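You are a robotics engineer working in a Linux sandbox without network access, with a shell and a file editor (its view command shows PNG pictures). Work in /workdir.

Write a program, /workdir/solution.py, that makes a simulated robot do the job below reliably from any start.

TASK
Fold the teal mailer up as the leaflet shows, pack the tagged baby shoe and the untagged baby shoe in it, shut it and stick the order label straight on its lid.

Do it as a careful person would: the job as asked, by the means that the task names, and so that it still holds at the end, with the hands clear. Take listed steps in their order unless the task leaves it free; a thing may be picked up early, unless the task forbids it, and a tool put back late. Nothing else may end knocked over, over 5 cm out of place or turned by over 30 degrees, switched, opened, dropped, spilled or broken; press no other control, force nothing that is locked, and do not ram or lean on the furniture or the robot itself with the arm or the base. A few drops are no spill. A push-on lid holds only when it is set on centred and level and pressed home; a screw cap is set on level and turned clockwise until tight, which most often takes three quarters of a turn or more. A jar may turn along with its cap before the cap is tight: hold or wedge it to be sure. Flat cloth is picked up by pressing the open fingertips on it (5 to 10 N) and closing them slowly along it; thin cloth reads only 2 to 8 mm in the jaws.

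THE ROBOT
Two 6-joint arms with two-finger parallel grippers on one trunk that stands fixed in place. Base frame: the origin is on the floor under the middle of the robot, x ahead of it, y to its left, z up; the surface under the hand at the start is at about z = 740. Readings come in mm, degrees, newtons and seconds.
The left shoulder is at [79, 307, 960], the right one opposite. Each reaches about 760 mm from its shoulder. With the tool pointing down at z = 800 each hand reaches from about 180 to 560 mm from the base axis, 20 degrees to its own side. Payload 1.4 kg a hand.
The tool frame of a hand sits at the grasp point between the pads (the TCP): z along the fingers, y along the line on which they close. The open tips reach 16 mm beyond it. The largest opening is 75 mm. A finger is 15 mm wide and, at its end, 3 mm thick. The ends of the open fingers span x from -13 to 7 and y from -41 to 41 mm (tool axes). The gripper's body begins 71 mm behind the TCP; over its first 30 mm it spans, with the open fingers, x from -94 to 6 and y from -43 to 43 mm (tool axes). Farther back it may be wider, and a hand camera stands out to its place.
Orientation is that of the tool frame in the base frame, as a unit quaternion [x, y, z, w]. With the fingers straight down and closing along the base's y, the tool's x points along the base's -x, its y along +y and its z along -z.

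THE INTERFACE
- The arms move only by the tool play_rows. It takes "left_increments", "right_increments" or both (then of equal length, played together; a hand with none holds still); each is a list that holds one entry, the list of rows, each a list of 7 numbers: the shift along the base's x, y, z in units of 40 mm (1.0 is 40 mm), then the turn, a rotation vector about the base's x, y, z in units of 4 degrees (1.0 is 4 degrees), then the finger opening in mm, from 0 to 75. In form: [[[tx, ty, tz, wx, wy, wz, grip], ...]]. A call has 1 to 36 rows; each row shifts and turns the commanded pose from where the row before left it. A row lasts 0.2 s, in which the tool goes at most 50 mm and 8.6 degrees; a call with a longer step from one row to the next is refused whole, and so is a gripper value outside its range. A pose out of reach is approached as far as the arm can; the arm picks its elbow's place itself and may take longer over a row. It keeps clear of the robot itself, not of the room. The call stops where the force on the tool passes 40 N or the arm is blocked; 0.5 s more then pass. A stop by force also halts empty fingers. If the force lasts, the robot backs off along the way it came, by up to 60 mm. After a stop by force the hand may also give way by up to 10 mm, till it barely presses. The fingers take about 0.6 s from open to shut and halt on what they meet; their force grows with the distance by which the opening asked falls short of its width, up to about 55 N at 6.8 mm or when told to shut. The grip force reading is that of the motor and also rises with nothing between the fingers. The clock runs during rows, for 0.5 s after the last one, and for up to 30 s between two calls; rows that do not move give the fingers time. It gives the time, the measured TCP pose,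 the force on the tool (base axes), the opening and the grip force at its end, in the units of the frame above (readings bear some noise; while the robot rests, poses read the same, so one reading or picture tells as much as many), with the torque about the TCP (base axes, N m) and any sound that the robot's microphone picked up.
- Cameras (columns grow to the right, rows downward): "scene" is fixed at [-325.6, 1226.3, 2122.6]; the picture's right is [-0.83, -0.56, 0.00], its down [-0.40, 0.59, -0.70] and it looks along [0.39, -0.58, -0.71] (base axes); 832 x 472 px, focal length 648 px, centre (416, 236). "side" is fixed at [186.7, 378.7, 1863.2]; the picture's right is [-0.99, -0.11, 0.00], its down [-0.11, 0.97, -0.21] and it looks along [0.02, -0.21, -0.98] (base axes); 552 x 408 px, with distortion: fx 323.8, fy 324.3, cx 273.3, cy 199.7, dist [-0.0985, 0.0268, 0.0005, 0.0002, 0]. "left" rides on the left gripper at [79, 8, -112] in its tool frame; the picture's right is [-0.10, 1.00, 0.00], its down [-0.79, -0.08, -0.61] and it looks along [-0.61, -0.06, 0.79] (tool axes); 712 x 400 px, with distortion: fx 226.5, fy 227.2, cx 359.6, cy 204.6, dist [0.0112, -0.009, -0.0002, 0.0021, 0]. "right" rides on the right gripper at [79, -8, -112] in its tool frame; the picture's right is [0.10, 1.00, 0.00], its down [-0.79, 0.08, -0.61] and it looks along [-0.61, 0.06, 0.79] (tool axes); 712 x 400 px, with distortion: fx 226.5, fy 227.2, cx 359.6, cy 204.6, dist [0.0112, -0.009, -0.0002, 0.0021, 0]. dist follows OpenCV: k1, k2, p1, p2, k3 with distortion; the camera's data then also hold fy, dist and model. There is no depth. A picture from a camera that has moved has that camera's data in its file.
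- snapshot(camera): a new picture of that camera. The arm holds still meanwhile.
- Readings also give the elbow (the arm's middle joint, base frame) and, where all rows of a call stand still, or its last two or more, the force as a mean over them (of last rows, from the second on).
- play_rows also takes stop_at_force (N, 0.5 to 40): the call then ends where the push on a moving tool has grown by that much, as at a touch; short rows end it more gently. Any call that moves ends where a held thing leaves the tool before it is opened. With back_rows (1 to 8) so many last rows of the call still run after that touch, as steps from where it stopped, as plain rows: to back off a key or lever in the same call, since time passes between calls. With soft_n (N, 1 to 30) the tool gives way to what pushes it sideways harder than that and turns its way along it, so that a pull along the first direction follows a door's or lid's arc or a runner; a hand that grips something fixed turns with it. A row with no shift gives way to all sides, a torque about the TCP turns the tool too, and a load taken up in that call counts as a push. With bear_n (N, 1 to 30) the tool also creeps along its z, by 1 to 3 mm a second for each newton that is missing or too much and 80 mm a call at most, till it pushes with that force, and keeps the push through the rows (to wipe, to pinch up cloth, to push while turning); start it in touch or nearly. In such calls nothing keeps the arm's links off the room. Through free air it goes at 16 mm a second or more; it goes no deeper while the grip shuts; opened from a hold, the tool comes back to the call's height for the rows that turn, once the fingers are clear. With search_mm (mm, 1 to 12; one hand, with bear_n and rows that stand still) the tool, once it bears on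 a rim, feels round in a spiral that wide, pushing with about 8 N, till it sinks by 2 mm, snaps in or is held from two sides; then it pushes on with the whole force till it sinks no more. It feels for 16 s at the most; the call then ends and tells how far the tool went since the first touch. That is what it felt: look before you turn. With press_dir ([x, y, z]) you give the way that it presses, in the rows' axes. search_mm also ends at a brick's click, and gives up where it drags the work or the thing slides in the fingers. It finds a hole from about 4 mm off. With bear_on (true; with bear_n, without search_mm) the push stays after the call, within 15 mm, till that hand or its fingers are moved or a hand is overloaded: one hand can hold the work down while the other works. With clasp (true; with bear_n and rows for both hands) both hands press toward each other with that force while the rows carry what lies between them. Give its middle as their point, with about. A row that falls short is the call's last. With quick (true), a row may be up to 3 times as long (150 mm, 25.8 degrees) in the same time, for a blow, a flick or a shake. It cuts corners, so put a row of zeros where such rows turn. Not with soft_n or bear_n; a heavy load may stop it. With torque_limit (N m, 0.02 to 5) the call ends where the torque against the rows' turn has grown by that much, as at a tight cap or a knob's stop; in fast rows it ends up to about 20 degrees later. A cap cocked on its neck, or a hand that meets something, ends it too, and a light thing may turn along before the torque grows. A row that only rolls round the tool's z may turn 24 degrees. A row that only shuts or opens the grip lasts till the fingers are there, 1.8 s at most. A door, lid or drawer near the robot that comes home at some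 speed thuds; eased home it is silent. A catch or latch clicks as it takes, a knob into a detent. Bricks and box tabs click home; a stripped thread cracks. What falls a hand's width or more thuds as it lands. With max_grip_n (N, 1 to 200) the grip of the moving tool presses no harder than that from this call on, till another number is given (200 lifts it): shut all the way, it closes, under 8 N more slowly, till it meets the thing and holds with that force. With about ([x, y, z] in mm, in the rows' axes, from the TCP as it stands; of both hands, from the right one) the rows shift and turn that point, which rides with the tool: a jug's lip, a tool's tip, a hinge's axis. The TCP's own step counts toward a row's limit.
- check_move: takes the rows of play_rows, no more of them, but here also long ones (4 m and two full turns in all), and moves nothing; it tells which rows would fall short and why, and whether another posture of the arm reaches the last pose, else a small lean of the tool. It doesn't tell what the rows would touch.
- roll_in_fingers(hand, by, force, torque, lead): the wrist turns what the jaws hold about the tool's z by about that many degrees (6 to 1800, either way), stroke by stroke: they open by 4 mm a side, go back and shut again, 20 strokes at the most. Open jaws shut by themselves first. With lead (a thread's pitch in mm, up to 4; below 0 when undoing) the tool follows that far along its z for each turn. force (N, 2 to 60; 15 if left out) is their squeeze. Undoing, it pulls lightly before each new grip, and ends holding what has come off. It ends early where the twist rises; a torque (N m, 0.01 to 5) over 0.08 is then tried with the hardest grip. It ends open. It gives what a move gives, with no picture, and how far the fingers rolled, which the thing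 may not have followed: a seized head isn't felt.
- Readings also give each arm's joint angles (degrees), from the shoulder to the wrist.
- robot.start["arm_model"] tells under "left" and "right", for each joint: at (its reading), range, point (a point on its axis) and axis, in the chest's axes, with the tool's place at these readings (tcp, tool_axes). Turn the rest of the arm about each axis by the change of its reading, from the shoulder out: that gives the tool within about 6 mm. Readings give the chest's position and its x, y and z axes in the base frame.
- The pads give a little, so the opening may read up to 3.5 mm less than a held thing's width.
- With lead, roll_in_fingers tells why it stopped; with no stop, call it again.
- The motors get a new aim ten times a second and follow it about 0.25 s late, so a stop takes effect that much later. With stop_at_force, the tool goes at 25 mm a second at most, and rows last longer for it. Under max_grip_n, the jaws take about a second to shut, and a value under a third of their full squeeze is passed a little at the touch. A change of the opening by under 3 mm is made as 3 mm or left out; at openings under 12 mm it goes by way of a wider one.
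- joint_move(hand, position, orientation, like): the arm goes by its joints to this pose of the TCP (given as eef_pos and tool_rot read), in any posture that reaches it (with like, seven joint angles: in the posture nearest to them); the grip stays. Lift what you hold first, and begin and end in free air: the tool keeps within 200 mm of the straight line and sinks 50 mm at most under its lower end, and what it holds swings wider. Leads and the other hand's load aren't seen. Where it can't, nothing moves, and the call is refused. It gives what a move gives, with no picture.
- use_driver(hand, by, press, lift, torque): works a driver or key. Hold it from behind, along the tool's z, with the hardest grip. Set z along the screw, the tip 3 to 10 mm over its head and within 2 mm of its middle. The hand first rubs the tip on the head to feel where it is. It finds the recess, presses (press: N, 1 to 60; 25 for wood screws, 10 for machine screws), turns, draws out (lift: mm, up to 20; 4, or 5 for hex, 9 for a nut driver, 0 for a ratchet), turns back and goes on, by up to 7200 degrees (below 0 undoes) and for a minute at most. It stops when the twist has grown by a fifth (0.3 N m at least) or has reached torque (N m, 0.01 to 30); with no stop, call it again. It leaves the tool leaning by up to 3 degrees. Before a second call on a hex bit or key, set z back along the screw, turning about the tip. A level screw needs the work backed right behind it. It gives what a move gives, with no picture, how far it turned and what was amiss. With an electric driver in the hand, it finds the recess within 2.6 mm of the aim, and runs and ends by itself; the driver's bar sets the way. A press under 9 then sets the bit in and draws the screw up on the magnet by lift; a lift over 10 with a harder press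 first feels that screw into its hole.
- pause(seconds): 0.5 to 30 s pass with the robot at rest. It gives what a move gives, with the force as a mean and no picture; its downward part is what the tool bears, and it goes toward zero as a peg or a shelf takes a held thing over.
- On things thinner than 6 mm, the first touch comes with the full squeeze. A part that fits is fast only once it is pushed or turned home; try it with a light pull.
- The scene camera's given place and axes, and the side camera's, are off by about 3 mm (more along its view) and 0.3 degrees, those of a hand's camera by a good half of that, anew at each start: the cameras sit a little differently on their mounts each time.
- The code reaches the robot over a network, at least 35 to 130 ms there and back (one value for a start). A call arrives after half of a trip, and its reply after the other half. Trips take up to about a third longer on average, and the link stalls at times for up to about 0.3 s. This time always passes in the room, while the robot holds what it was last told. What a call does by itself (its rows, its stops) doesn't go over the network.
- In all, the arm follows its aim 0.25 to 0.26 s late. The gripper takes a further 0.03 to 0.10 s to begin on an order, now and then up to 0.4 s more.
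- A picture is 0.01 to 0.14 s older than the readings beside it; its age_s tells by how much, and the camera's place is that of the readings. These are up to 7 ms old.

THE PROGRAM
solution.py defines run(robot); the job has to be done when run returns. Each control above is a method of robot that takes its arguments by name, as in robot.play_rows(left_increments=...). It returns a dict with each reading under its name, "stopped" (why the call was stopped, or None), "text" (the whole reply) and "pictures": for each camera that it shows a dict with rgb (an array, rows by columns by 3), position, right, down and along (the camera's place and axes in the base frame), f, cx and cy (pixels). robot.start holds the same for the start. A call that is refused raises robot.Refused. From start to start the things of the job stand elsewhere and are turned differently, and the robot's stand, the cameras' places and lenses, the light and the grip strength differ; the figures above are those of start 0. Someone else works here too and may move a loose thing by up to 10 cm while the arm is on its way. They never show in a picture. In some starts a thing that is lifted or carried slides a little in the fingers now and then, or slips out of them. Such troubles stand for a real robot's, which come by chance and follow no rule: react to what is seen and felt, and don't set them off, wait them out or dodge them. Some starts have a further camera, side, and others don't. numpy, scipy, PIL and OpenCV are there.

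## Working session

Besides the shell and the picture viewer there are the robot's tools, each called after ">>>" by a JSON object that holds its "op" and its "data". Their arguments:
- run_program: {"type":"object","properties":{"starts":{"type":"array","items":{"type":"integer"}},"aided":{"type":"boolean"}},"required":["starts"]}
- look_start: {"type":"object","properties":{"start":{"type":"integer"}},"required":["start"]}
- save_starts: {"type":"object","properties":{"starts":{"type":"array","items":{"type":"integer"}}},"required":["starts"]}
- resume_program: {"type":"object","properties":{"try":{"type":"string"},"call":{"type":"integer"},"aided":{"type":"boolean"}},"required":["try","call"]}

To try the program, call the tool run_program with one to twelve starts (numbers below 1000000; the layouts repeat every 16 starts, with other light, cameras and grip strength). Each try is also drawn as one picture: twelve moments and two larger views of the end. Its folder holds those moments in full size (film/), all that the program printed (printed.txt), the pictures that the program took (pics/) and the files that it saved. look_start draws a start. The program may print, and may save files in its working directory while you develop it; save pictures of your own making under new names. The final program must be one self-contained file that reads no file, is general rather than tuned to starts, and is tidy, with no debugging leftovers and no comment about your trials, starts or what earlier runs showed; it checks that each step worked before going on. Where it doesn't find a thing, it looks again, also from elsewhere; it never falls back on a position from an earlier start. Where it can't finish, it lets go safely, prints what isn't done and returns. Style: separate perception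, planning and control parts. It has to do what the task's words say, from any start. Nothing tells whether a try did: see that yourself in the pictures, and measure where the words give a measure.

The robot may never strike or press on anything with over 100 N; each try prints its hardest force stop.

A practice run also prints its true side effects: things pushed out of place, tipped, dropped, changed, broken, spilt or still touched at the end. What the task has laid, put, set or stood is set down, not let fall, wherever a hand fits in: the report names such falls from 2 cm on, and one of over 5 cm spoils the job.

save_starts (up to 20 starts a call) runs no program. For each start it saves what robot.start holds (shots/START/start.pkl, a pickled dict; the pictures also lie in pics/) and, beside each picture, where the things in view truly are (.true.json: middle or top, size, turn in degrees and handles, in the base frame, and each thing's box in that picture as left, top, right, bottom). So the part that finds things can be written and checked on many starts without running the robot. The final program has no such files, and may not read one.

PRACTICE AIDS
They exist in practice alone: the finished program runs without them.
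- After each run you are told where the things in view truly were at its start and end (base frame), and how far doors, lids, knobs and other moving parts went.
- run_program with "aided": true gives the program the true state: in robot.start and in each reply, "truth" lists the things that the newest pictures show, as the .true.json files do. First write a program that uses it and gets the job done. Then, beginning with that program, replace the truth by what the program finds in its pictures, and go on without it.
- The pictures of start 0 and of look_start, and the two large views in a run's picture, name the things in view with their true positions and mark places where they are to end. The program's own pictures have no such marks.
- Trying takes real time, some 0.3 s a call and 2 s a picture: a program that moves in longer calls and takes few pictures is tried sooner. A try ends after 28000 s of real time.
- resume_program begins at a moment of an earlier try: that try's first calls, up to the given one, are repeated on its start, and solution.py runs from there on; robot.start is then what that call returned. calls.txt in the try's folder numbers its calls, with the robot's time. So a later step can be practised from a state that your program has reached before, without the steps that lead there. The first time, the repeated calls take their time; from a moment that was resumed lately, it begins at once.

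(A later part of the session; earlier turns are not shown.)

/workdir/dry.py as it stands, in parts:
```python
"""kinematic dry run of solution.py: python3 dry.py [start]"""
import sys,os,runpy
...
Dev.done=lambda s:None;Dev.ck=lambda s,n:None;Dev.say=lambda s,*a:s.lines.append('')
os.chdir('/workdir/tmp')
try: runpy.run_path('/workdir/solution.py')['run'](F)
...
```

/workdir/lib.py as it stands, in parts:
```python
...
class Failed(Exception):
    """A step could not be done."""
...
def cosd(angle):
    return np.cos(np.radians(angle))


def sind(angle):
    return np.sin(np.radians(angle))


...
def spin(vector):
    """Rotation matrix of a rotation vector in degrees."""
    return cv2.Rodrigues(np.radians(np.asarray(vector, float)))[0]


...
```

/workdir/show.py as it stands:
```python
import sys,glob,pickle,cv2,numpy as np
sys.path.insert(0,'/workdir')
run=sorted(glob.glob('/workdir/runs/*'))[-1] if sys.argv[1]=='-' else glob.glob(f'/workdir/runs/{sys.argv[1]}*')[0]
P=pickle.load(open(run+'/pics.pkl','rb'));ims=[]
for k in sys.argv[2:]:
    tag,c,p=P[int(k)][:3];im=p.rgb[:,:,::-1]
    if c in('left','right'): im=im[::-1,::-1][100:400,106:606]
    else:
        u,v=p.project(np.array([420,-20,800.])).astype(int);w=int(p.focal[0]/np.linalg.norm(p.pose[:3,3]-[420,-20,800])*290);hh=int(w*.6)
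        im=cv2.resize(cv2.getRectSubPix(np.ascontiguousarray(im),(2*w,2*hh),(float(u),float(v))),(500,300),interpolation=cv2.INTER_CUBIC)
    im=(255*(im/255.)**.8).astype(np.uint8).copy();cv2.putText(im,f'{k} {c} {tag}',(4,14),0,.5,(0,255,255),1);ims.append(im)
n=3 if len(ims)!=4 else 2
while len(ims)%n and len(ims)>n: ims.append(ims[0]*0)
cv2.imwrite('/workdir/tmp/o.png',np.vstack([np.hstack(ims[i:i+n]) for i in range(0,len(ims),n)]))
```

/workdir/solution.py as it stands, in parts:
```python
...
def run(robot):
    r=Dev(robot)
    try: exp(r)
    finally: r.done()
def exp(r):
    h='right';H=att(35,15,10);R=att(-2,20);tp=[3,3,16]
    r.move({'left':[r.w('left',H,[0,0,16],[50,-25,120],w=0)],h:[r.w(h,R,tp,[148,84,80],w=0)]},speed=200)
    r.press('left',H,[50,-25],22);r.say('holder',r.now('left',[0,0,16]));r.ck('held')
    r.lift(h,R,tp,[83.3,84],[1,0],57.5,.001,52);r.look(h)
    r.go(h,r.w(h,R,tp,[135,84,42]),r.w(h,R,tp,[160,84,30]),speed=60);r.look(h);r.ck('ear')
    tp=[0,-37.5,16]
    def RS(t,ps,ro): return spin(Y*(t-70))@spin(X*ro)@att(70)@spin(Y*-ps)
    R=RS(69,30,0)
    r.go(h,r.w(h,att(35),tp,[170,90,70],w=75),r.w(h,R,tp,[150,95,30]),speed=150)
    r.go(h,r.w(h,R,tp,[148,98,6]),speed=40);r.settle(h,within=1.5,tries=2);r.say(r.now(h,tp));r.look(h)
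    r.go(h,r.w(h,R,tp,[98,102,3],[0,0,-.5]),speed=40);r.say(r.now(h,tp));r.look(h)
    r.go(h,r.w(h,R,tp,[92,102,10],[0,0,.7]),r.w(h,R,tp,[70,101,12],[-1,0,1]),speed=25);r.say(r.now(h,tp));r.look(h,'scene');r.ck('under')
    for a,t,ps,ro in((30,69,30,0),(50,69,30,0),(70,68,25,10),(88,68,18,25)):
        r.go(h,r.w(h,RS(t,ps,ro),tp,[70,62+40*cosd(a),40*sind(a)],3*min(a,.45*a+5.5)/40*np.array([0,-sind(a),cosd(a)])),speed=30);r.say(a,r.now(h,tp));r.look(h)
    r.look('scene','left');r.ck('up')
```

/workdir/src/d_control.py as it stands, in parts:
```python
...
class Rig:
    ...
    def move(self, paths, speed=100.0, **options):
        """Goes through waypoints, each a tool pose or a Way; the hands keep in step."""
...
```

View /workdir/tmp/o.png

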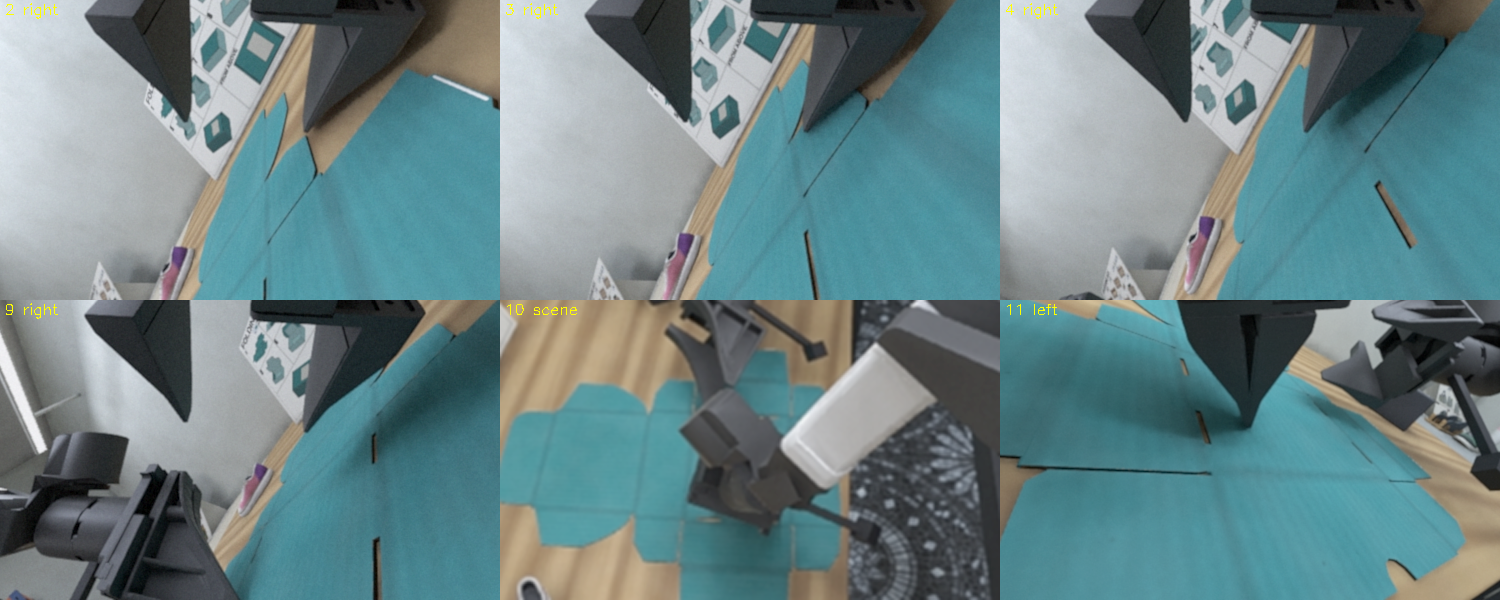

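```bash
cd /workdir; python3 - <<'E'
s=open('dev.py').read()
i=s.index('def _lift')
s=s[:i]+'''VAR=[(-2,2.8,0),(-2,3.4,.8),(-8,2.8,0),(-2,2.3,.5),(-6,3.6,0),(0,3,0),(-4,4.2,.8),(-4,2,0)]
def _lift(s,h,R0_,tp,hinge,run,L,k,top,down=5,v=25,var=VAR,mid=26):
    """hinge: point on the crease abreast of the finger; run: flat direction; k: N m per degree"""
    hinge=np.array([*hinge,0.]);run=np.array([*run,0.]);e=hinge+L*run;ax=np.cross(run,Z);mid=mid*58/L
    for th,F,follow in var:
        R=spin(-th*ax)@R0_
        s.go(h,s.w(h,R,tp,e+9*run+22*Z,w=0),speed=150);s.go(h,s.w(h,R,tp,e+7*run+4*Z),speed=60)
        s.go(h,s.w(h,R,tp,e+7*run,-down*Z),speed=30);out=[s.now(h,tp)]
        s.go(h,s.w(h,R,tp,e,-(F+down*.6)*run-down*Z),speed=20);out.append(s.now(h,tp));r0=np.clip((out[1]-hinge)@run+.7,L-4,L+4)
        def way(a):
            u=run*cosd(a)+Z*sind(a);t=Z*cosd(a)-run*sind(a)
            return s.w(h,spin(ax*follow*min(a,20))@R,tp,hinge+r0*u,k*min(a,.45*a+5.5)*1000/L*t-np.interp(a,[20,60,90],[F,2.2,.8])*u)
        s.go(h,way(0),*[way(a) for a in np.linspace(0,mid,4)[1:]],speed=v);p=s.now(h,tp)-hinge;r=np.hypot(p@run,p[2]);ok=r>r0-5
        s.say('lift',th,F,follow,*out,f'r {r:.1f} a {np.degrees(np.arctan2(p[2],p@run)):.1f}',ok)
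        if ok:
            if top>mid: s.go(h,*[way(a) for a in np.linspace(mid,top,int((top-mid)*L/57.3/9)+2)[1:]],speed=40)
            return spin(ax*follow*20)@R
        s.go(h,s.w(h,R,tp,s.now(h,tp)+5*Z),s.w(h,R,tp,e+12*run+30*Z),speed=100)
    raise Failed('no lift')
Dev.lift=_lift
'''
open('dev.py','w').write(s)
s=open('solution.py').read()
i=s.index("    r.move({'left'");j=s.index("    tp=[0,-37.5,16]")
s=s[:i]+'''    R=r.lift(h,att(0,20),tp,[83.3,84],[1,0],57.5,.001,52);r.look(h)
    r.go(h,r.w(h,R,tp,[135,84,42]),r.w(h,R,tp,[160,84,30]),speed=60);r.look(h);r.ck('ear')
    if r.ang.get('Rbe',99)<10: return
'''+s[j:]
s=s.replace("r=Dev(robot)","r=resume(robot,'025','held')")
open('solution.py','w').write(s)
s=open('dry.py').read()
s=s.replace("os.chdir","_look=Dev.look\ndef look(s,*a,**k):\n    _look(s,*a,**k);s.ang={}\nDev.look=look\nos.chdir")
open('dry.py','w').write(s)
E
python3 dry.py 2>&1 | tail -3
```

```text
dry: time 16 {}
```

>>> {"op": "resume_program", "data": {"try": "025_start3", "call": 5, "aided": true}}

```text
start 3: the program ran to its end; ended at 27 s after 15 calls; force stops 0; side effects: mailer is still touched; picture: runs/026_start3/film.png
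truly, at the start (base frame, mm): teal mailer middle [431.0, -43.0, 741.0], turned -87.0 degrees; tagged baby shoe middle [430.0, 258.0, 761.0], turned 87.0 degrees; teal mailer inside top [435.0, -43.0, 742.0], turned -87.0 degrees; untagged baby shoe middle [610.0, 205.0, 761.0], turned -59.0 degrees; order label middle [542.0, -427.0, 815.0], turned -55.0 degrees; teal mailer right front ear middle [347.0, -159.0, 741.0], turned to -0.0 degrees (shut 90.0, open 0.0); teal mailer left front ear middle [335.0, 63.0, 741.0], turned to -0.0 degrees (shut 90.0, open 0.0); teal mailer right wall top middle [439.0, -189.0, 741.0], turned to 0.0 degrees (shut 90.0, open 0.0); teal mailer right outer wall middle [437.0, -158.0, 741.0], turned to 0.0 degrees (shut 90.0, open 0.0); teal mailer right inner wall middle [440.0, -220.0, 741.0], turned to 0.0 degrees (shut 90.0, open 0.0); teal mailer left wall top middle [423.0, 103.0, 741.0], turned to 0.0 degrees (shut 90.0, open 0.0); teal mailer left inner wall middle [421.0, 134.0, 741.0], turned to 0.0 degrees (shut 90.0, open 0.0); teal mailer left outer wall middle [425.0, 72.0, 741.0], turned to 0.0 degrees (shut 90.0, open 0.0); teal mailer front wall middle [340.0, -48.0, 741.0], turned to 0.0 degrees (shut 90.0, open 0.0); teal mailer right back ear middle [526.0, -149.0, 741.0], turned to 0.0 degrees (shut 90.0, open 0.0); teal mailer left back ear middle [514.0, 73.0, 741.0], turned to 0.0 degrees (shut 90.0, open 0.0)
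truly, at the end (base frame, mm): teal mailer middle [431.0, -43.0, 741.0], turned -87.0 degrees; tagged baby shoe middle [430.0, 258.0, 761.0], turned 87.0 degrees; teal mailer inside top [435.0, -43.0, 742.0], turned -87.0 degrees; untagged baby shoe middle [610.0, 205.0, 761.0], turned -59.0 degrees; order label middle [542.0, -427.0, 815.0], turned -55.0 degrees; teal mailer right back ear middle [526.0, -149.0, 745.0], turned to 7.8 degrees (shut 90.0, open 0.0); teal mailer left outer wall middle [425.0, 72.0, 741.0], turned to 0.0 degrees (shut 90.0, open 0.0); teal mailer left front ear middle [335.0, 63.0, 741.0], turned to 0.0 degrees (shut 90.0, open 0.0); teal mailer front wall middle [340.0, -48.0, 741.0], turned to 0.0 degrees (shut 90.0, open 0.0); teal mailer right wall top middle [439.0, -189.0, 741.0], turned to -0.0 degrees (shut 90.0, open 0.0); teal mailer right inner wall middle [441.0, -220.0, 741.0], turned to -0.0 degrees (shut 90.0, open 0.0); teal mailer left wall top middle [423.0, 103.0, 741.0], turned to -0.0 degrees (shut 90.0, open 0.0); teal mailer right outer wall middle [437.0, -158.0, 741.0], turned to 0.0 degrees (shut 90.0, open 0.0); teal mailer left inner wall middle [421.0, 134.0, 741.0], turned to -0.0 degrees (shut 90.0, open 0.0); teal mailer right lid wing middle [619.0, -132.0, 741.0], turned to -0.0 degrees (shut 90.0, open 0.0); teal mailer left back ear middle [514.0, 73.0, 741.0], turned to 0.0 degrees (shut 90.0, open 0.0)
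truly, parts that move: teal mailer right front ear turns from 90 (shut) to 0 (open) degrees: -0 at the start, -0 to -0 on the way, -0 at the end; teal mailer left front ear turns from 90 (shut) to 0 (open) degrees: -0 at the start, -0 to -0 on the way, 0 at the end; teal mailer right wall top turns from 90 (shut) to 0 (open) degrees: 0 at the start, 0 to 0 on the way, -0 at the end; teal mailer right outer wall turns from 90 (shut) to 0 (open) degrees: 0 at the start, 0 to 0 on the way, 0 at the end; teal mailer right inner wall turns from 90 (shut) to 0 (open) degrees: 0 at the start, 0 to 0 on the way, -0 at the end; teal mailer left wall top turns from 90 (shut) to 0 (open) degrees: 0 at the start, 0 to 0 on the way, -0 at the end; teal mailer left inner wall turns from 90 (shut) to 0 (open) degrees: 0 at the start, 0 to 0 on the way, -0 at the end; teal mailer left outer wall turns from 90 (shut) to 0 (open) degrees: 0 at the start, 0 to 0 on the way, 0 at the end
```

```bash
cd /workdir; cat $(ls -d runs/* | tail -1)/log.txt
```

```text
lift -2 2.8 0 [146.5  80.   -0.6] [139.7  79.5  -0.4] r 46.3 a 28.5 False
lift -2 3.4 0.8 [148.2  81.1  -0.8] [138.4  79.9  -0.2] r 55.9 a 21.7 True
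LOOK 0  [431.0, -43.0, 741.0] -87.0 tilt 0 {'Rbe': 7.8}
LOOK 1  [431.0, -43.0, 741.0] -87.0 tilt 0 {'Rbe': 7.8}
CHECKPOINT ear 20
CHECKPOINT last 20
```

```bash
cd /workdir
python3 - <<'E'
s=open('dev.py').read()
s=s.replace("VAR=[(-2,2.8,0),(-2,3.4,.8),(-8,2.8,0),(-2,2.3,.5),(-6,3.6,0),(0,3,0),(-4,4.2,.8),(-4,2,0)]","VAR=[(-2,3.4,.8),(-4,2.8,.8),(-2,4,.8),(-6,3.4,.7)]")
s=s.replace("follow*min(a,20)","follow*min(a,30)").replace("follow*20)","follow*min(top,30))").replace("mid=26","mid=30")
open('dev.py','w').write(s)
s=open('solution.py').read()
s=s.replace(".001,52)",".001,30)").replace("r.w(h,R,tp,[135,84,42]),r.w(h,R,tp,[160,84,30])","r.w(h,R,tp,[140,84,26]),r.w(h,R,tp,[165,84,30])").replace("<10: return","<6: return")
open('solution.py','w').write(s)
E
python3 dry.py 2>&1 | tail -3
```

```text
dry: time 17 {}
```

>>> {"op": "resume_program", "data": {"try": "025_start3", "call": 5, "aided": true}}

```text
start 3: the program ran to its end; ended at 35 s after 26 calls; force stops 0; side effects: mailer is still touched; mailer back is still touched; mailer right back ear is still touched; mailer right dust is still touched; picture: runs/027_start3/film.png
truly, at the start (base frame, mm): teal mailer middle [431.0, -43.0, 741.0], turned -87.0 degrees; tagged baby shoe middle [430.0, 258.0, 761.0], turned 87.0 degrees; teal mailer inside top [435.0, -43.0, 742.0], turned -87.0 degrees; untagged baby shoe middle [610.0, 205.0, 761.0], turned -59.0 degrees; order label middle [542.0, -427.0, 815.0], turned -55.0 degrees; teal mailer right front ear middle [347.0, -159.0, 741.0], turned to -0.0 degrees (shut 90.0, open 0.0); teal mailer left front ear middle [335.0, 63.0, 741.0], turned to -0.0 degrees (shut 90.0, open 0.0); teal mailer right wall top middle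 [439.0, -189.0, 741.0], turned to 0.0 degrees (shut 90.0, open 0.0); teal mailer right outer wall middle [437.0, -158.0, 741.0], turned to 0.0 degrees (shut 90.0, open 0.0); teal mailer right inner wall middle [440.0, -220.0, 741.0], turned to 0.0 degrees (shut 90.0, open 0.0); teal mailer left wall top middle [423.0, 103.0, 741.0], turned to 0.0 degrees (shut 90.0, open 0.0); teal mailer left inner wall middle [421.0, 134.0, 741.0], turned to 0.0 degrees (shut 90.0, open 0.0); teal mailer left outer wall middle [425.0, 72.0, 741.0], turned to 0.0 degrees (shut 90.0, open 0.0); teal mailer front wall middle [340.0, -48.0, 741.0], turned to 0.0 degrees (shut 90.0, open 0.0); teal mailer right back ear middle [526.0, -149.0, 741.0], turned to 0.0 degrees (shut 90.0, open 0.0); teal mailer left back ear middle [514.0, 73.0, 741.0], turned to 0.0 degrees (shut 90.0, open 0.0)
truly, at the end (base frame, mm): teal mailer middle [431.0, -43.0, 741.0], turned -87.0 degrees; tagged baby shoe middle [430.0, 258.0, 761.0], turned 87.0 degrees; teal mailer inside top [435.0, -43.0, 742.0], turned -87.0 degrees; untagged baby shoe middle [610.0, 205.0, 761.0], turned -59.0 degrees; order label middle [542.0, -427.0, 815.0], turned -55.0 degrees; teal mailer right back ear middle [486.0, -147.0, 769.0], turned to 31.2 degrees (shut 90.0, open 0.0); teal mailer right lid wing middle [508.0, -138.0, 862.0], turned to -1.4 degrees (shut 90.0, open 0.0); teal mailer left outer wall middle [424.0, 72.0, 741.0], turned to 0.1 degrees (shut 90.0, open 0.0); teal mailer left front ear middle [335.0, 63.0, 741.0], turned to 0.1 degrees (shut 90.0, open 0.0); teal mailer front wall middle [340.0, -48.0, 741.0], turned to 0.1 degrees (shut 90.0, open 0.0); teal mailer back wall middle [495.0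, -39.0, 770.0], turned to 86.5 degrees (shut 90.0, open 0.0); teal mailer right outer wall middle [437.0, -158.0, 741.0], turned to 0.1 degrees (shut 90.0, open 0.0); teal mailer left wall top middle [423.0, 103.0, 741.0], turned to -0.0 degrees (shut 90.0, open 0.0); teal mailer lid middle [501.0, -39.0, 860.0], turned to -1.5 degrees (shut 90.0, open 0.0); teal mailer left back ear middle [488.0, 72.0, 768.0], turned to 0.0 degrees (shut 90.0, open 0.0); teal mailer right wall top middle [439.0, -189.0, 741.0], turned to -0.0 degrees (shut 90.0, open 0.0)
truly, parts that move: teal mailer right front ear turns from 90 (shut) to 0 (open) degrees: -0 at the start, -0 to -0 on the way, -0 at the end; teal mailer left front ear turns from 90 (shut) to 0 (open) degrees: -0 at the start, -0 to 0.1 on the way, 0.1 at the end; teal mailer right wall top turns from 90 (shut) to 0 (open) degrees: 0 at the start, 0 to 0 on the way, -0 at the end; teal mailer right outer wall turns from 90 (shut) to 0 (open) degrees: 0 at the start, 0 to 0.2 on the way, 0.1 at the end; teal mailer right inner wall turns from 90 (shut) to 0 (open) degrees: 0 at the start, 0 to 0 on the way, -0 at the end; teal mailer left wall top turns from 90 (shut) to 0 (open) degrees: 0 at the start, 0 to 0 on the way, -0 at the end; teal mailer left inner wall turns from 90 (shut) to 0 (open) degrees: 0 at the start, 0 to 0 on the way, -0 at the end; teal mailer left outer wall turns from 90 (shut) to 0 (open) degrees: 0 at the start, 0 to 0.1 on the way, 0.1 at the end
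```

```bash
cd /workdir; cat $(ls -d runs/* | tail -1)/log.txt; python3 show.py - 2 3 4 9 10 11
```

```text
lift -2 3.4 0.8 [146.6  79.6  -0.8] [137.6  79.4  -0.8] r 55.9 a 26.2 True
LOOK 0  [431.0, -43.0, 741.0] -87.0 tilt 0 {'Rbe': 25.6}
LOOK 1  [431.0, -43.0, 741.0] -87.0 tilt 0 {'Rbe': 6.4}
CHECKPOINT ear 13
[148.2  97.1   4.9]
LOOK 2  [431.0, -43.0, 741.0] -87.0 tilt 0 {'Rbe': 6.4}
[102.8 102.1   1.2]
LOOK 3  [431.0, -43.0, 741.0] -87.0 tilt 0 {'Rbe': 17.1}
[ 82.6 103.1   2.4]
LOOK 4  [432.0, -42.0, 741.0] -86.0 tilt 0 {'Rbe': 27.4, 'B': 6.8, 'lid': -0.7}
CHECKPOINT under 21
30 [ 83.5 100.3   7.3]
LOOK 6  [431.0, -43.0, 741.0] -87.0 tilt 0 {'Rbe': 32.1, 'B': 14.6, 'lid': -0.7}
50 [83.9 93.1 18.3]
LOOK 7  [431.0, -43.0, 741.0] -87.0 tilt 0 {'Rbe': 39.8, 'B': 36.8, 'lid': -0.7}
70 [83.8 82.4 27.1]
LOOK 8  [431.0, -43.0, 741.0] -87.0 tilt 0 {'Rbe': 38.7, 'B': 60.3, 'lid': -0.7}
88 [82.6 68.  31.8]
LOOK 9  [431.0, -43.0, 741.0] -87.0 tilt 0 {'Rbe': 31.3, 'Rw': -1.4, 'B': 86.5, 'lid': -1.5}
LOOK 10  [431.0, -43.0, 741.0] -87.0 tilt 0 {'Rbe': 31.2, 'Rw': -1.4, 'B': 86.5, 'lid': -1.5}
CHECKPOINT up 31
CHECKPOINT last 31
```

View /workdir/tmp/o.png

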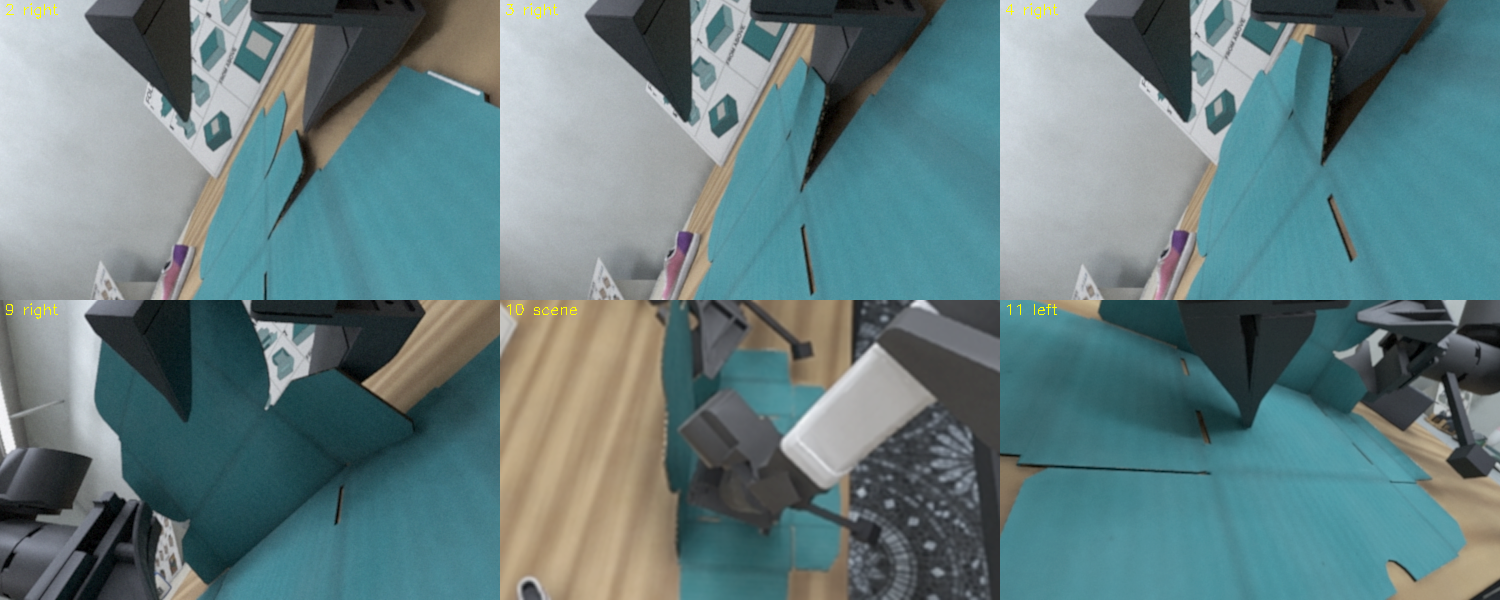

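```bash
cd /workdir && ls && wc -l src/*.py dev.py solution.py dry.py util.py
```

```text
__pycache__
build.py
dev.py
dry.py
ex.py
flat.py
kin.py
lib.py
pics
runs
shots
show.py
solution.py
src
start0
tmp
util.py
  239 src/a_geometry.py
   79 src/b_mailer.py
  178 src/c_perception.py
  154 src/d_control.py
  119 dev.py
   22 solution.py
   47 dry.py
   35 util.py
  873 total
```

```bash
cd /workdir && cat src/a_geometry.py src/b_mailer.py
```

```text
import cv2
import numpy as np
from scipy.optimize import least_squares
from scipy.spatial.transform import Rotation

# =============================================================================
# Geometry (mm and degrees; poses are 4 x 4 matrices)
# =============================================================================

X, Y, Z = np.eye(3)
HANDS = ("left", "right")
SIDE = {"left": 1, "right": -1}
TABLE_Z = 740.0


class Failed(Exception):
    """A step could not be done."""


def unit(v):
    v = np.asarray(v, float)
    return v / np.linalg.norm(v, axis=-1, keepdims=True)


def cosd(angle):
    return np.cos(np.radians(angle))


def sind(angle):
    return np.sin(np.radians(angle))


def wrap(angle):
    return (angle + 180.0) % 360.0 - 180.0


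def pose(rotation=np.eye(3), position=(0, 0, 0)):
    matrix = np.eye(4)
    matrix[:3, :3] = rotation
    matrix[:3, 3] = position
    return matrix


def shift(x=0.0, y=0.0, z=0.0):
    return pose(position=(x, y, z))


def spin(vector):
    """Rotation matrix of a rotation vector in degrees."""
    return cv2.Rodrigues(np.radians(np.asarray(vector, float)))[0]


def spin_vector(rotation):
    return np.degrees(Rotation.from_matrix(rotation).as_rotvec())


def turn(axis, angle, about=(0, 0, 0)):
    rotation = spin(np.asarray(axis, float) * angle)
    return pose(rotation, np.asarray(about) - rotation @ about)


def invert(matrix):
    return pose(matrix[:3, :3].T, -matrix[:3, :3].T @ matrix[:3, 3])


def apply(matrix, points):
    return np.asarray(points, float) @ matrix[:3, :3].T + matrix[:3, 3]


def planar(x, y, yaw):
    """Frame lying on the table."""
    return shift(x, y, TABLE_Z) @ turn(Z, yaw)


def heading(matrix):
    return np.degrees(np.arctan2(matrix[1, 0], matrix[0, 0]))


def gap(a, b):
    """Distance and angle between two poses."""
    return (np.linalg.norm(a[:3, 3] - b[:3, 3]),
            np.linalg.norm(spin_vector(b[:3, :3] @ a[:3, :3].T)))


def blend(a, b, t):
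    rotation = spin(t * spin_vector(b[:3, :3] @ a[:3, :3].T)) @ a[:3, :3]
    return pose(rotation, a[:3, 3] + t * (b[:3, 3] - a[:3, 3]))


def place(rotation, tool_point, target):
    """Tool pose of this rotation that puts a point of the tool on the target."""
    return pose(rotation, np.asarray(target, float) - rotation @ tool_point)


# =============================================================================
# Arm kinematics
# =============================================================================

DOWN = np.diag([-1.0, 1.0, -1.0])
JOINT_RANGE = np.array([[-148, 173], [-88, 118], [22, 175], [-88, 88], [2, 178], [-118, 118.0]])
UPPER_ARM = 264.0
FOREARM = np.array([245.0, 0.0, 60.0])
WRIST = 74.0
WRIST_IN_TOOL = np.array([-44.0, 0.0, -166.3])


def arm_root(hand):
    return np.array([60.0, 300.0 * SIDE[hand], 960.0])


def chain(hand, q):
    """Tool pose, and the places of shoulder, elbow and the two wrist joints."""
    side = SIDE[hand]
    swing = spin(Z * -side * q[0])
    shoulder = arm_root(hand) + swing @ (20.0, 0, 0)
    elbow = shoulder + swing @ spin(Y * q[1]) @ (0, 0, UPPER_ARM)
    wrist = elbow + swing @ spin(Y * (q[1] + q[2] - 90)) @ FOREARM
    pitched = swing @ spin(Y * (q[1] + q[2] + q[3] - 180))
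    cross = wrist - pitched @ (0, 0, WRIST)
    rotation = pitched @ spin(X * side * (q[4] - 90)) @ spin(Z * side * q[5]) @ DOWN
    return pose(rotation, cross - rotation @ WRIST_IN_TOOL), np.array([shoulder, elbow, wrist, cross])


def forward(hand, q):
    return chain(hand, q)[0]


def inverse(hand, tool):
    """Joint angles for a tool pose; a pose beyond reach gives a straight elbow."""
    side = SIDE[hand]
    cross = apply(tool, WRIST_IN_TOOL) - arm_root(hand)
    azimuth = np.degrees(np.arctan2(cross[1], cross[0]))
    m = spin(Z * -azimuth) @ tool[:3, :3] @ DOWN
    lean = np.degrees(np.arcsin(np.clip(-m[1, 2], -1, 1)))
    pitch = np.degrees(np.arctan2(m[0, 2], m[2, 2]))
    roll = np.degrees(np.arctan2(m[1, 0], m[1, 1]))
    out = np.hypot(cross[0], cross[1]) - 20 + WRIST * sind(pitch)
    up = cross[2] + WRIST * cosd(pitch)
    forearm = np.linalg.norm(FOREARM)
    bend = np.arccos(np.clip((out**2 + up**2 - UPPER_ARM**2 - forearm**2) / (2 * UPPER_ARM * forearm), -1, 1))
    shoulder = np.degrees(np.arctan2(out, up)
                          - np.arctan2(forearm * np.sin(bend), UPPER_ARM + forearm * np.cos(bend)))
    elbow = np.degrees(bend + np.arctan2(FOREARM[2], FOREARM[0]))
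    return np.array([-side * azimuth, shoulder, elbow, pitch + 180 - shoulder - elbow,
                     90 + side * lean, side * roll])


def joint_torque(hand, q, point, force):
    """Torques (N m) with which the joints make a point of the tool exert a force."""
    tool, (shoulder, elbow, wrist, cross) = chain(hand, q)
    side = SIDE[hand]
    swing = spin(Z * -side * q[0])
    pitched = swing @ spin(Y * (q[1] + q[2] + q[3] - 180))
    axes = np.array([-side * Z, *[swing[:, 1]] * 3, side * pitched[:, 0], -side * tool[:3, 2]])
    levers = apply(tool, point) - np.array([arm_root(hand), shoulder, elbow, wrist, cross, cross])
    return np.cross(axes, levers) @ force / 1000


def joint_margin(q):
    return min((q - JOINT_RANGE[:, 0]).min(), (JOINT_RANGE[:, 1] - q).min())


def gravity_torque(hand, q):
    """Rough torque (N m) of the arm's own weight on each joint."""
    tool, joints = chain(hand, q)
    swing = spin(Z * -SIDE[hand] * q[0])
    out = joints @ swing[:, 0]
    grip = apply(tool, (-44, 0, -100))
    masses = np.array([1.3, 1.0, 0.5, 1.0])
    places = np.array([out[:2].mean(), out[1:3].mean(), out[3], grip @ swing[:, 0]])
    pitching = [masses[i:] @ (places[i:] - out[i]) for i in range(3)]
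    leaning = -SIDE[hand] * (grip - joints[3]) @ swing[:, 1] * cosd(q[1] + q[2] + q[3] - 180)
    return 0.00981 * np.array([0, *pitching, leaning, 0])


def beads(a, b, radius, count):
    """Spheres (x, y, z, radius) along a line."""
    return np.c_[np.linspace(a, b, count), np.broadcast_to(radius, count)]


_FINGER = np.vstack([beads((3, 2, 13), (-3, 11, -60), np.linspace(3, 12, 8), 8),
                     beads((-5, 2, 13), (-74, 11, -60), np.linspace(3, 12, 10), 10),
                     beads((-20, 8, -40), (-35, 8, -40), 9, 2), beads((-20, 11, -60), (-56, 11, -60), 12, 3)])
_BODY = np.vstack([beads((-78, y, -86), (-10, y, -86), 20, 4) for y in (-27, 0, 27)]
                  + [beads((-44, 0, -120), (-44, 0, -175), 33, 3), beads((0, 0, -125), (65, 0, -125), 15, 4),
                     [[88, 0, -124, 24]]])


def arm_spheres(hand, q, opening):
    """Spheres that cover an arm from the elbow on; the fingers come first."""
    tool, (shoulder, elbow, wrist, cross) = chain(hand, q)
    local = np.vstack([(_FINGER + (0, opening / 2, 0, 0)) * (1, sign, 1, 1) for sign in (1, -1)] + [_BODY])
    swing = spin(Z * -SIDE[hand] * q[0])
    ahead = np.cross(swing[:, 1], unit(wrist - cross))
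    crook = elbow + swing @ spin(Y * (q[1] + q[2] - 90)) @ (50, 0, FOREARM[2])
    return np.vstack([np.c_[apply(tool, local[:, :3]), local[:, 3]],
                      beads(cross + 45 * ahead, cross + 72 * ahead, 37, 2), [[*wrist, 50]],
                      beads(crook, wrist, 38, 5), [[*elbow, 50]]])


def clearance(a, b):
    """Smallest gap between two sets of spheres."""
    return (np.linalg.norm(a[:, None, :3] - b[:, :3], axis=2) - a[:, 3:] - b[:, 3]).min()


class ArmModel:
    """Maps motor readings to the true poses of a hand and its camera."""

    PLAY = np.array([0.18, 0.06, 0.03, 0.08, 0.08, 0.08])
    PRIOR = np.array([0.0] * 12 + [0.05, 0.03, 0.25, 0.2])
    SPREAD = np.array([3.0] * 6 + [2.5] * 3 + [0.17] * 3 + [0.1] * 4)

    def __init__(self, hand, mount):
        self.hand = hand
        self.mount = mount
        self.params = self.PRIOR.copy()
        self.finger_shift = np.zeros(3)

    def joint_error(self, params, torque, lag):
        return params[:6] + np.r_[0, params[12:16], 0] * torque + self.PLAY * np.tanh(lag / 0.2)

    def camera_mount(self, params):
        return pose(spin(params[9:12]) @ self.mount[:3, :3], self.mount[:3, 3] + params[6:9])

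    def camera(self, posture, params=None):
        params = self.params if params is None else params
        q, torque, lag = posture
        return forward(self.hand, q + self.joint_error(params, torque, lag)) @ self.camera_mount(params)

    def camera_in_tool(self):
        return shift(*self.finger_shift) @ self.mount

    def tool(self, posture):
        return self.camera(posture) @ invert(self.camera_in_tool())

    def joints(self, tool):
        """Motor angles at which the fingers truly take this pose."""
        q = inverse(self.hand, tool @ self.camera_in_tool() @ invert(self.camera_mount(self.params)))
        return q - self.joint_error(self.params, gravity_torque(self.hand, q - self.params[:6]), 0.0)


# =============================================================================
# The mailer (its frame: middle of the base, x to its right, y toward the lid)
# =============================================================================

CARD = 1.7
WALL_Y, WALL_H = 62.0, 58.1
SIDE_X, TOP_X, INNER_X, INNER_END = 85.9, 143.9, 148.6, 205.5
EAR_X, EAR_END = 83.3, 140.8
LID_Y, TUCK_Y, TUCK_END = 120.1, 241.8, 294.8
WING_X, WING_END = 77.4, 127.5

_FRONT = [(0, -108.8), (4.5, -109.7), (8.2, -112.2), (10.6, -115.8), (11.5, -120.1), (EAR_X, -120.1)]
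_EAR = [(EAR_X, 118.9), (117, 116.4), (EAR_END, 103.1), (EAR_END, 64.0)]
_INNER = [(INNER_X, -59.7), (INNER_END, -56.9), (INNER_END, 56.9), (INNER_X, 59.7)]
_WING = [(80, 121.5), (95.6, 129.5), (107.6, 141.3), (118.9, 158.1), (WING_END, 175.3), (WING_END, 220),
         (WING_X, 237.8)]
_TUCK = [(73.4, TUCK_Y), (73.4, 273), (71, 283), (64.4, 290.9), (53, TUCK_END), (0, TUCK_END)]


def mirrored(half):
    """A symmetric outline from its right half, counter-clockwise."""
    half = np.array(half, float)
    return np.vstack([half, (half * (-1, 1))[::-1][half[::-1, 0] > 0]])


BLANK_OUTLINE = mirrored(_FRONT + [(x, -y) for x, y in _EAR] + [(TOP_X, -WALL_Y)] + _INNER + [(TOP_X, WALL_Y)]
                         + _EAR[::-1] + _WING + _TUCK)


def _panels():
    """Name -> (parent, a point on the crease, the way the flat panel runs from it, corners)."""
    panels = {
        "base": (None, (0, 0), (0, 0), mirrored([(SIDE_X, -WALL_Y), (SIDE_X, WALL_Y)])),
        "front": ("base", (0, -WALL_Y), (0, -1), mirrored(_FRONT + [(EAR_X, -WALL_Y)])),
        "back": ("base", (0, WALL_Y), (0, 1), mirrored([(EAR_X, WALL_Y), (EAR_X, LID_Y)])),
        "lid": ("back", (0, LID_Y), (0, 1), mirrored([(WING_X, LID_Y), (WING_X, TUCK_Y)])),
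        "tuck": ("lid", (0, TUCK_Y), (0, 1), mirrored(_TUCK))}
    ear = np.array(_EAR + [(EAR_X, 64.0)])
    halves = {
        "front ear": ("front", EAR_X, (ear * (1, -1))),
        "back ear": ("back", EAR_X, ear[::-1]),
        "outer": ("base", SIDE_X, [(SIDE_X, -WALL_Y), (TOP_X, -WALL_Y), (TOP_X, WALL_Y), (SIDE_X, WALL_Y)]),
        "top": ("outer", TOP_X, [(TOP_X, -60.0), (INNER_X, -59.7), (INNER_X, 59.7), (TOP_X, 60.0)]),
        "inner": ("top", INNER_X, _INNER),
        "wing": ("lid", WING_X, [(WING_X, 121.5)] + _WING)}
    for hand in HANDS:
        sign = -SIDE[hand]
        for name, (parent, x, corners) in halves.items():
            parent = parent if parent in panels else f"{hand} {parent}"
            panels[f"{hand} {name}"] = (parent, (sign * x, 0), (sign, 0), (np.array(corners) * (sign, 1))[::sign])
    return panels


PANELS = _panels()


class Mailer:
    """Where the mailer lies and how far each of its creases is folded."""

    def __init__(self, frame, folds=None):
        self.frame = frame
        self.folds = {name: 0.0 for name in PANELS} | (folds or {})

    def with_folds(self, folds):
        return Mailer(self.frame, self.folds | folds)

    def panel_frames(self):
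        """For each panel the pose that takes its place in the flat blank to the room."""
        frames = {None: self.frame}
        for name, (parent, crease, run, _) in PANELS.items():
            frames[name] = frames[parent] @ turn((run[1], -run[0], 0), self.folds[name], (*crease, CARD / 2))
        del frames[None]
        return frames

    def polygons(self):
        return {name: apply(frame, np.c_[PANELS[name][3], np.full(len(PANELS[name][3]), CARD / 2)])
                for name, frame in self.panel_frames().items()}
```

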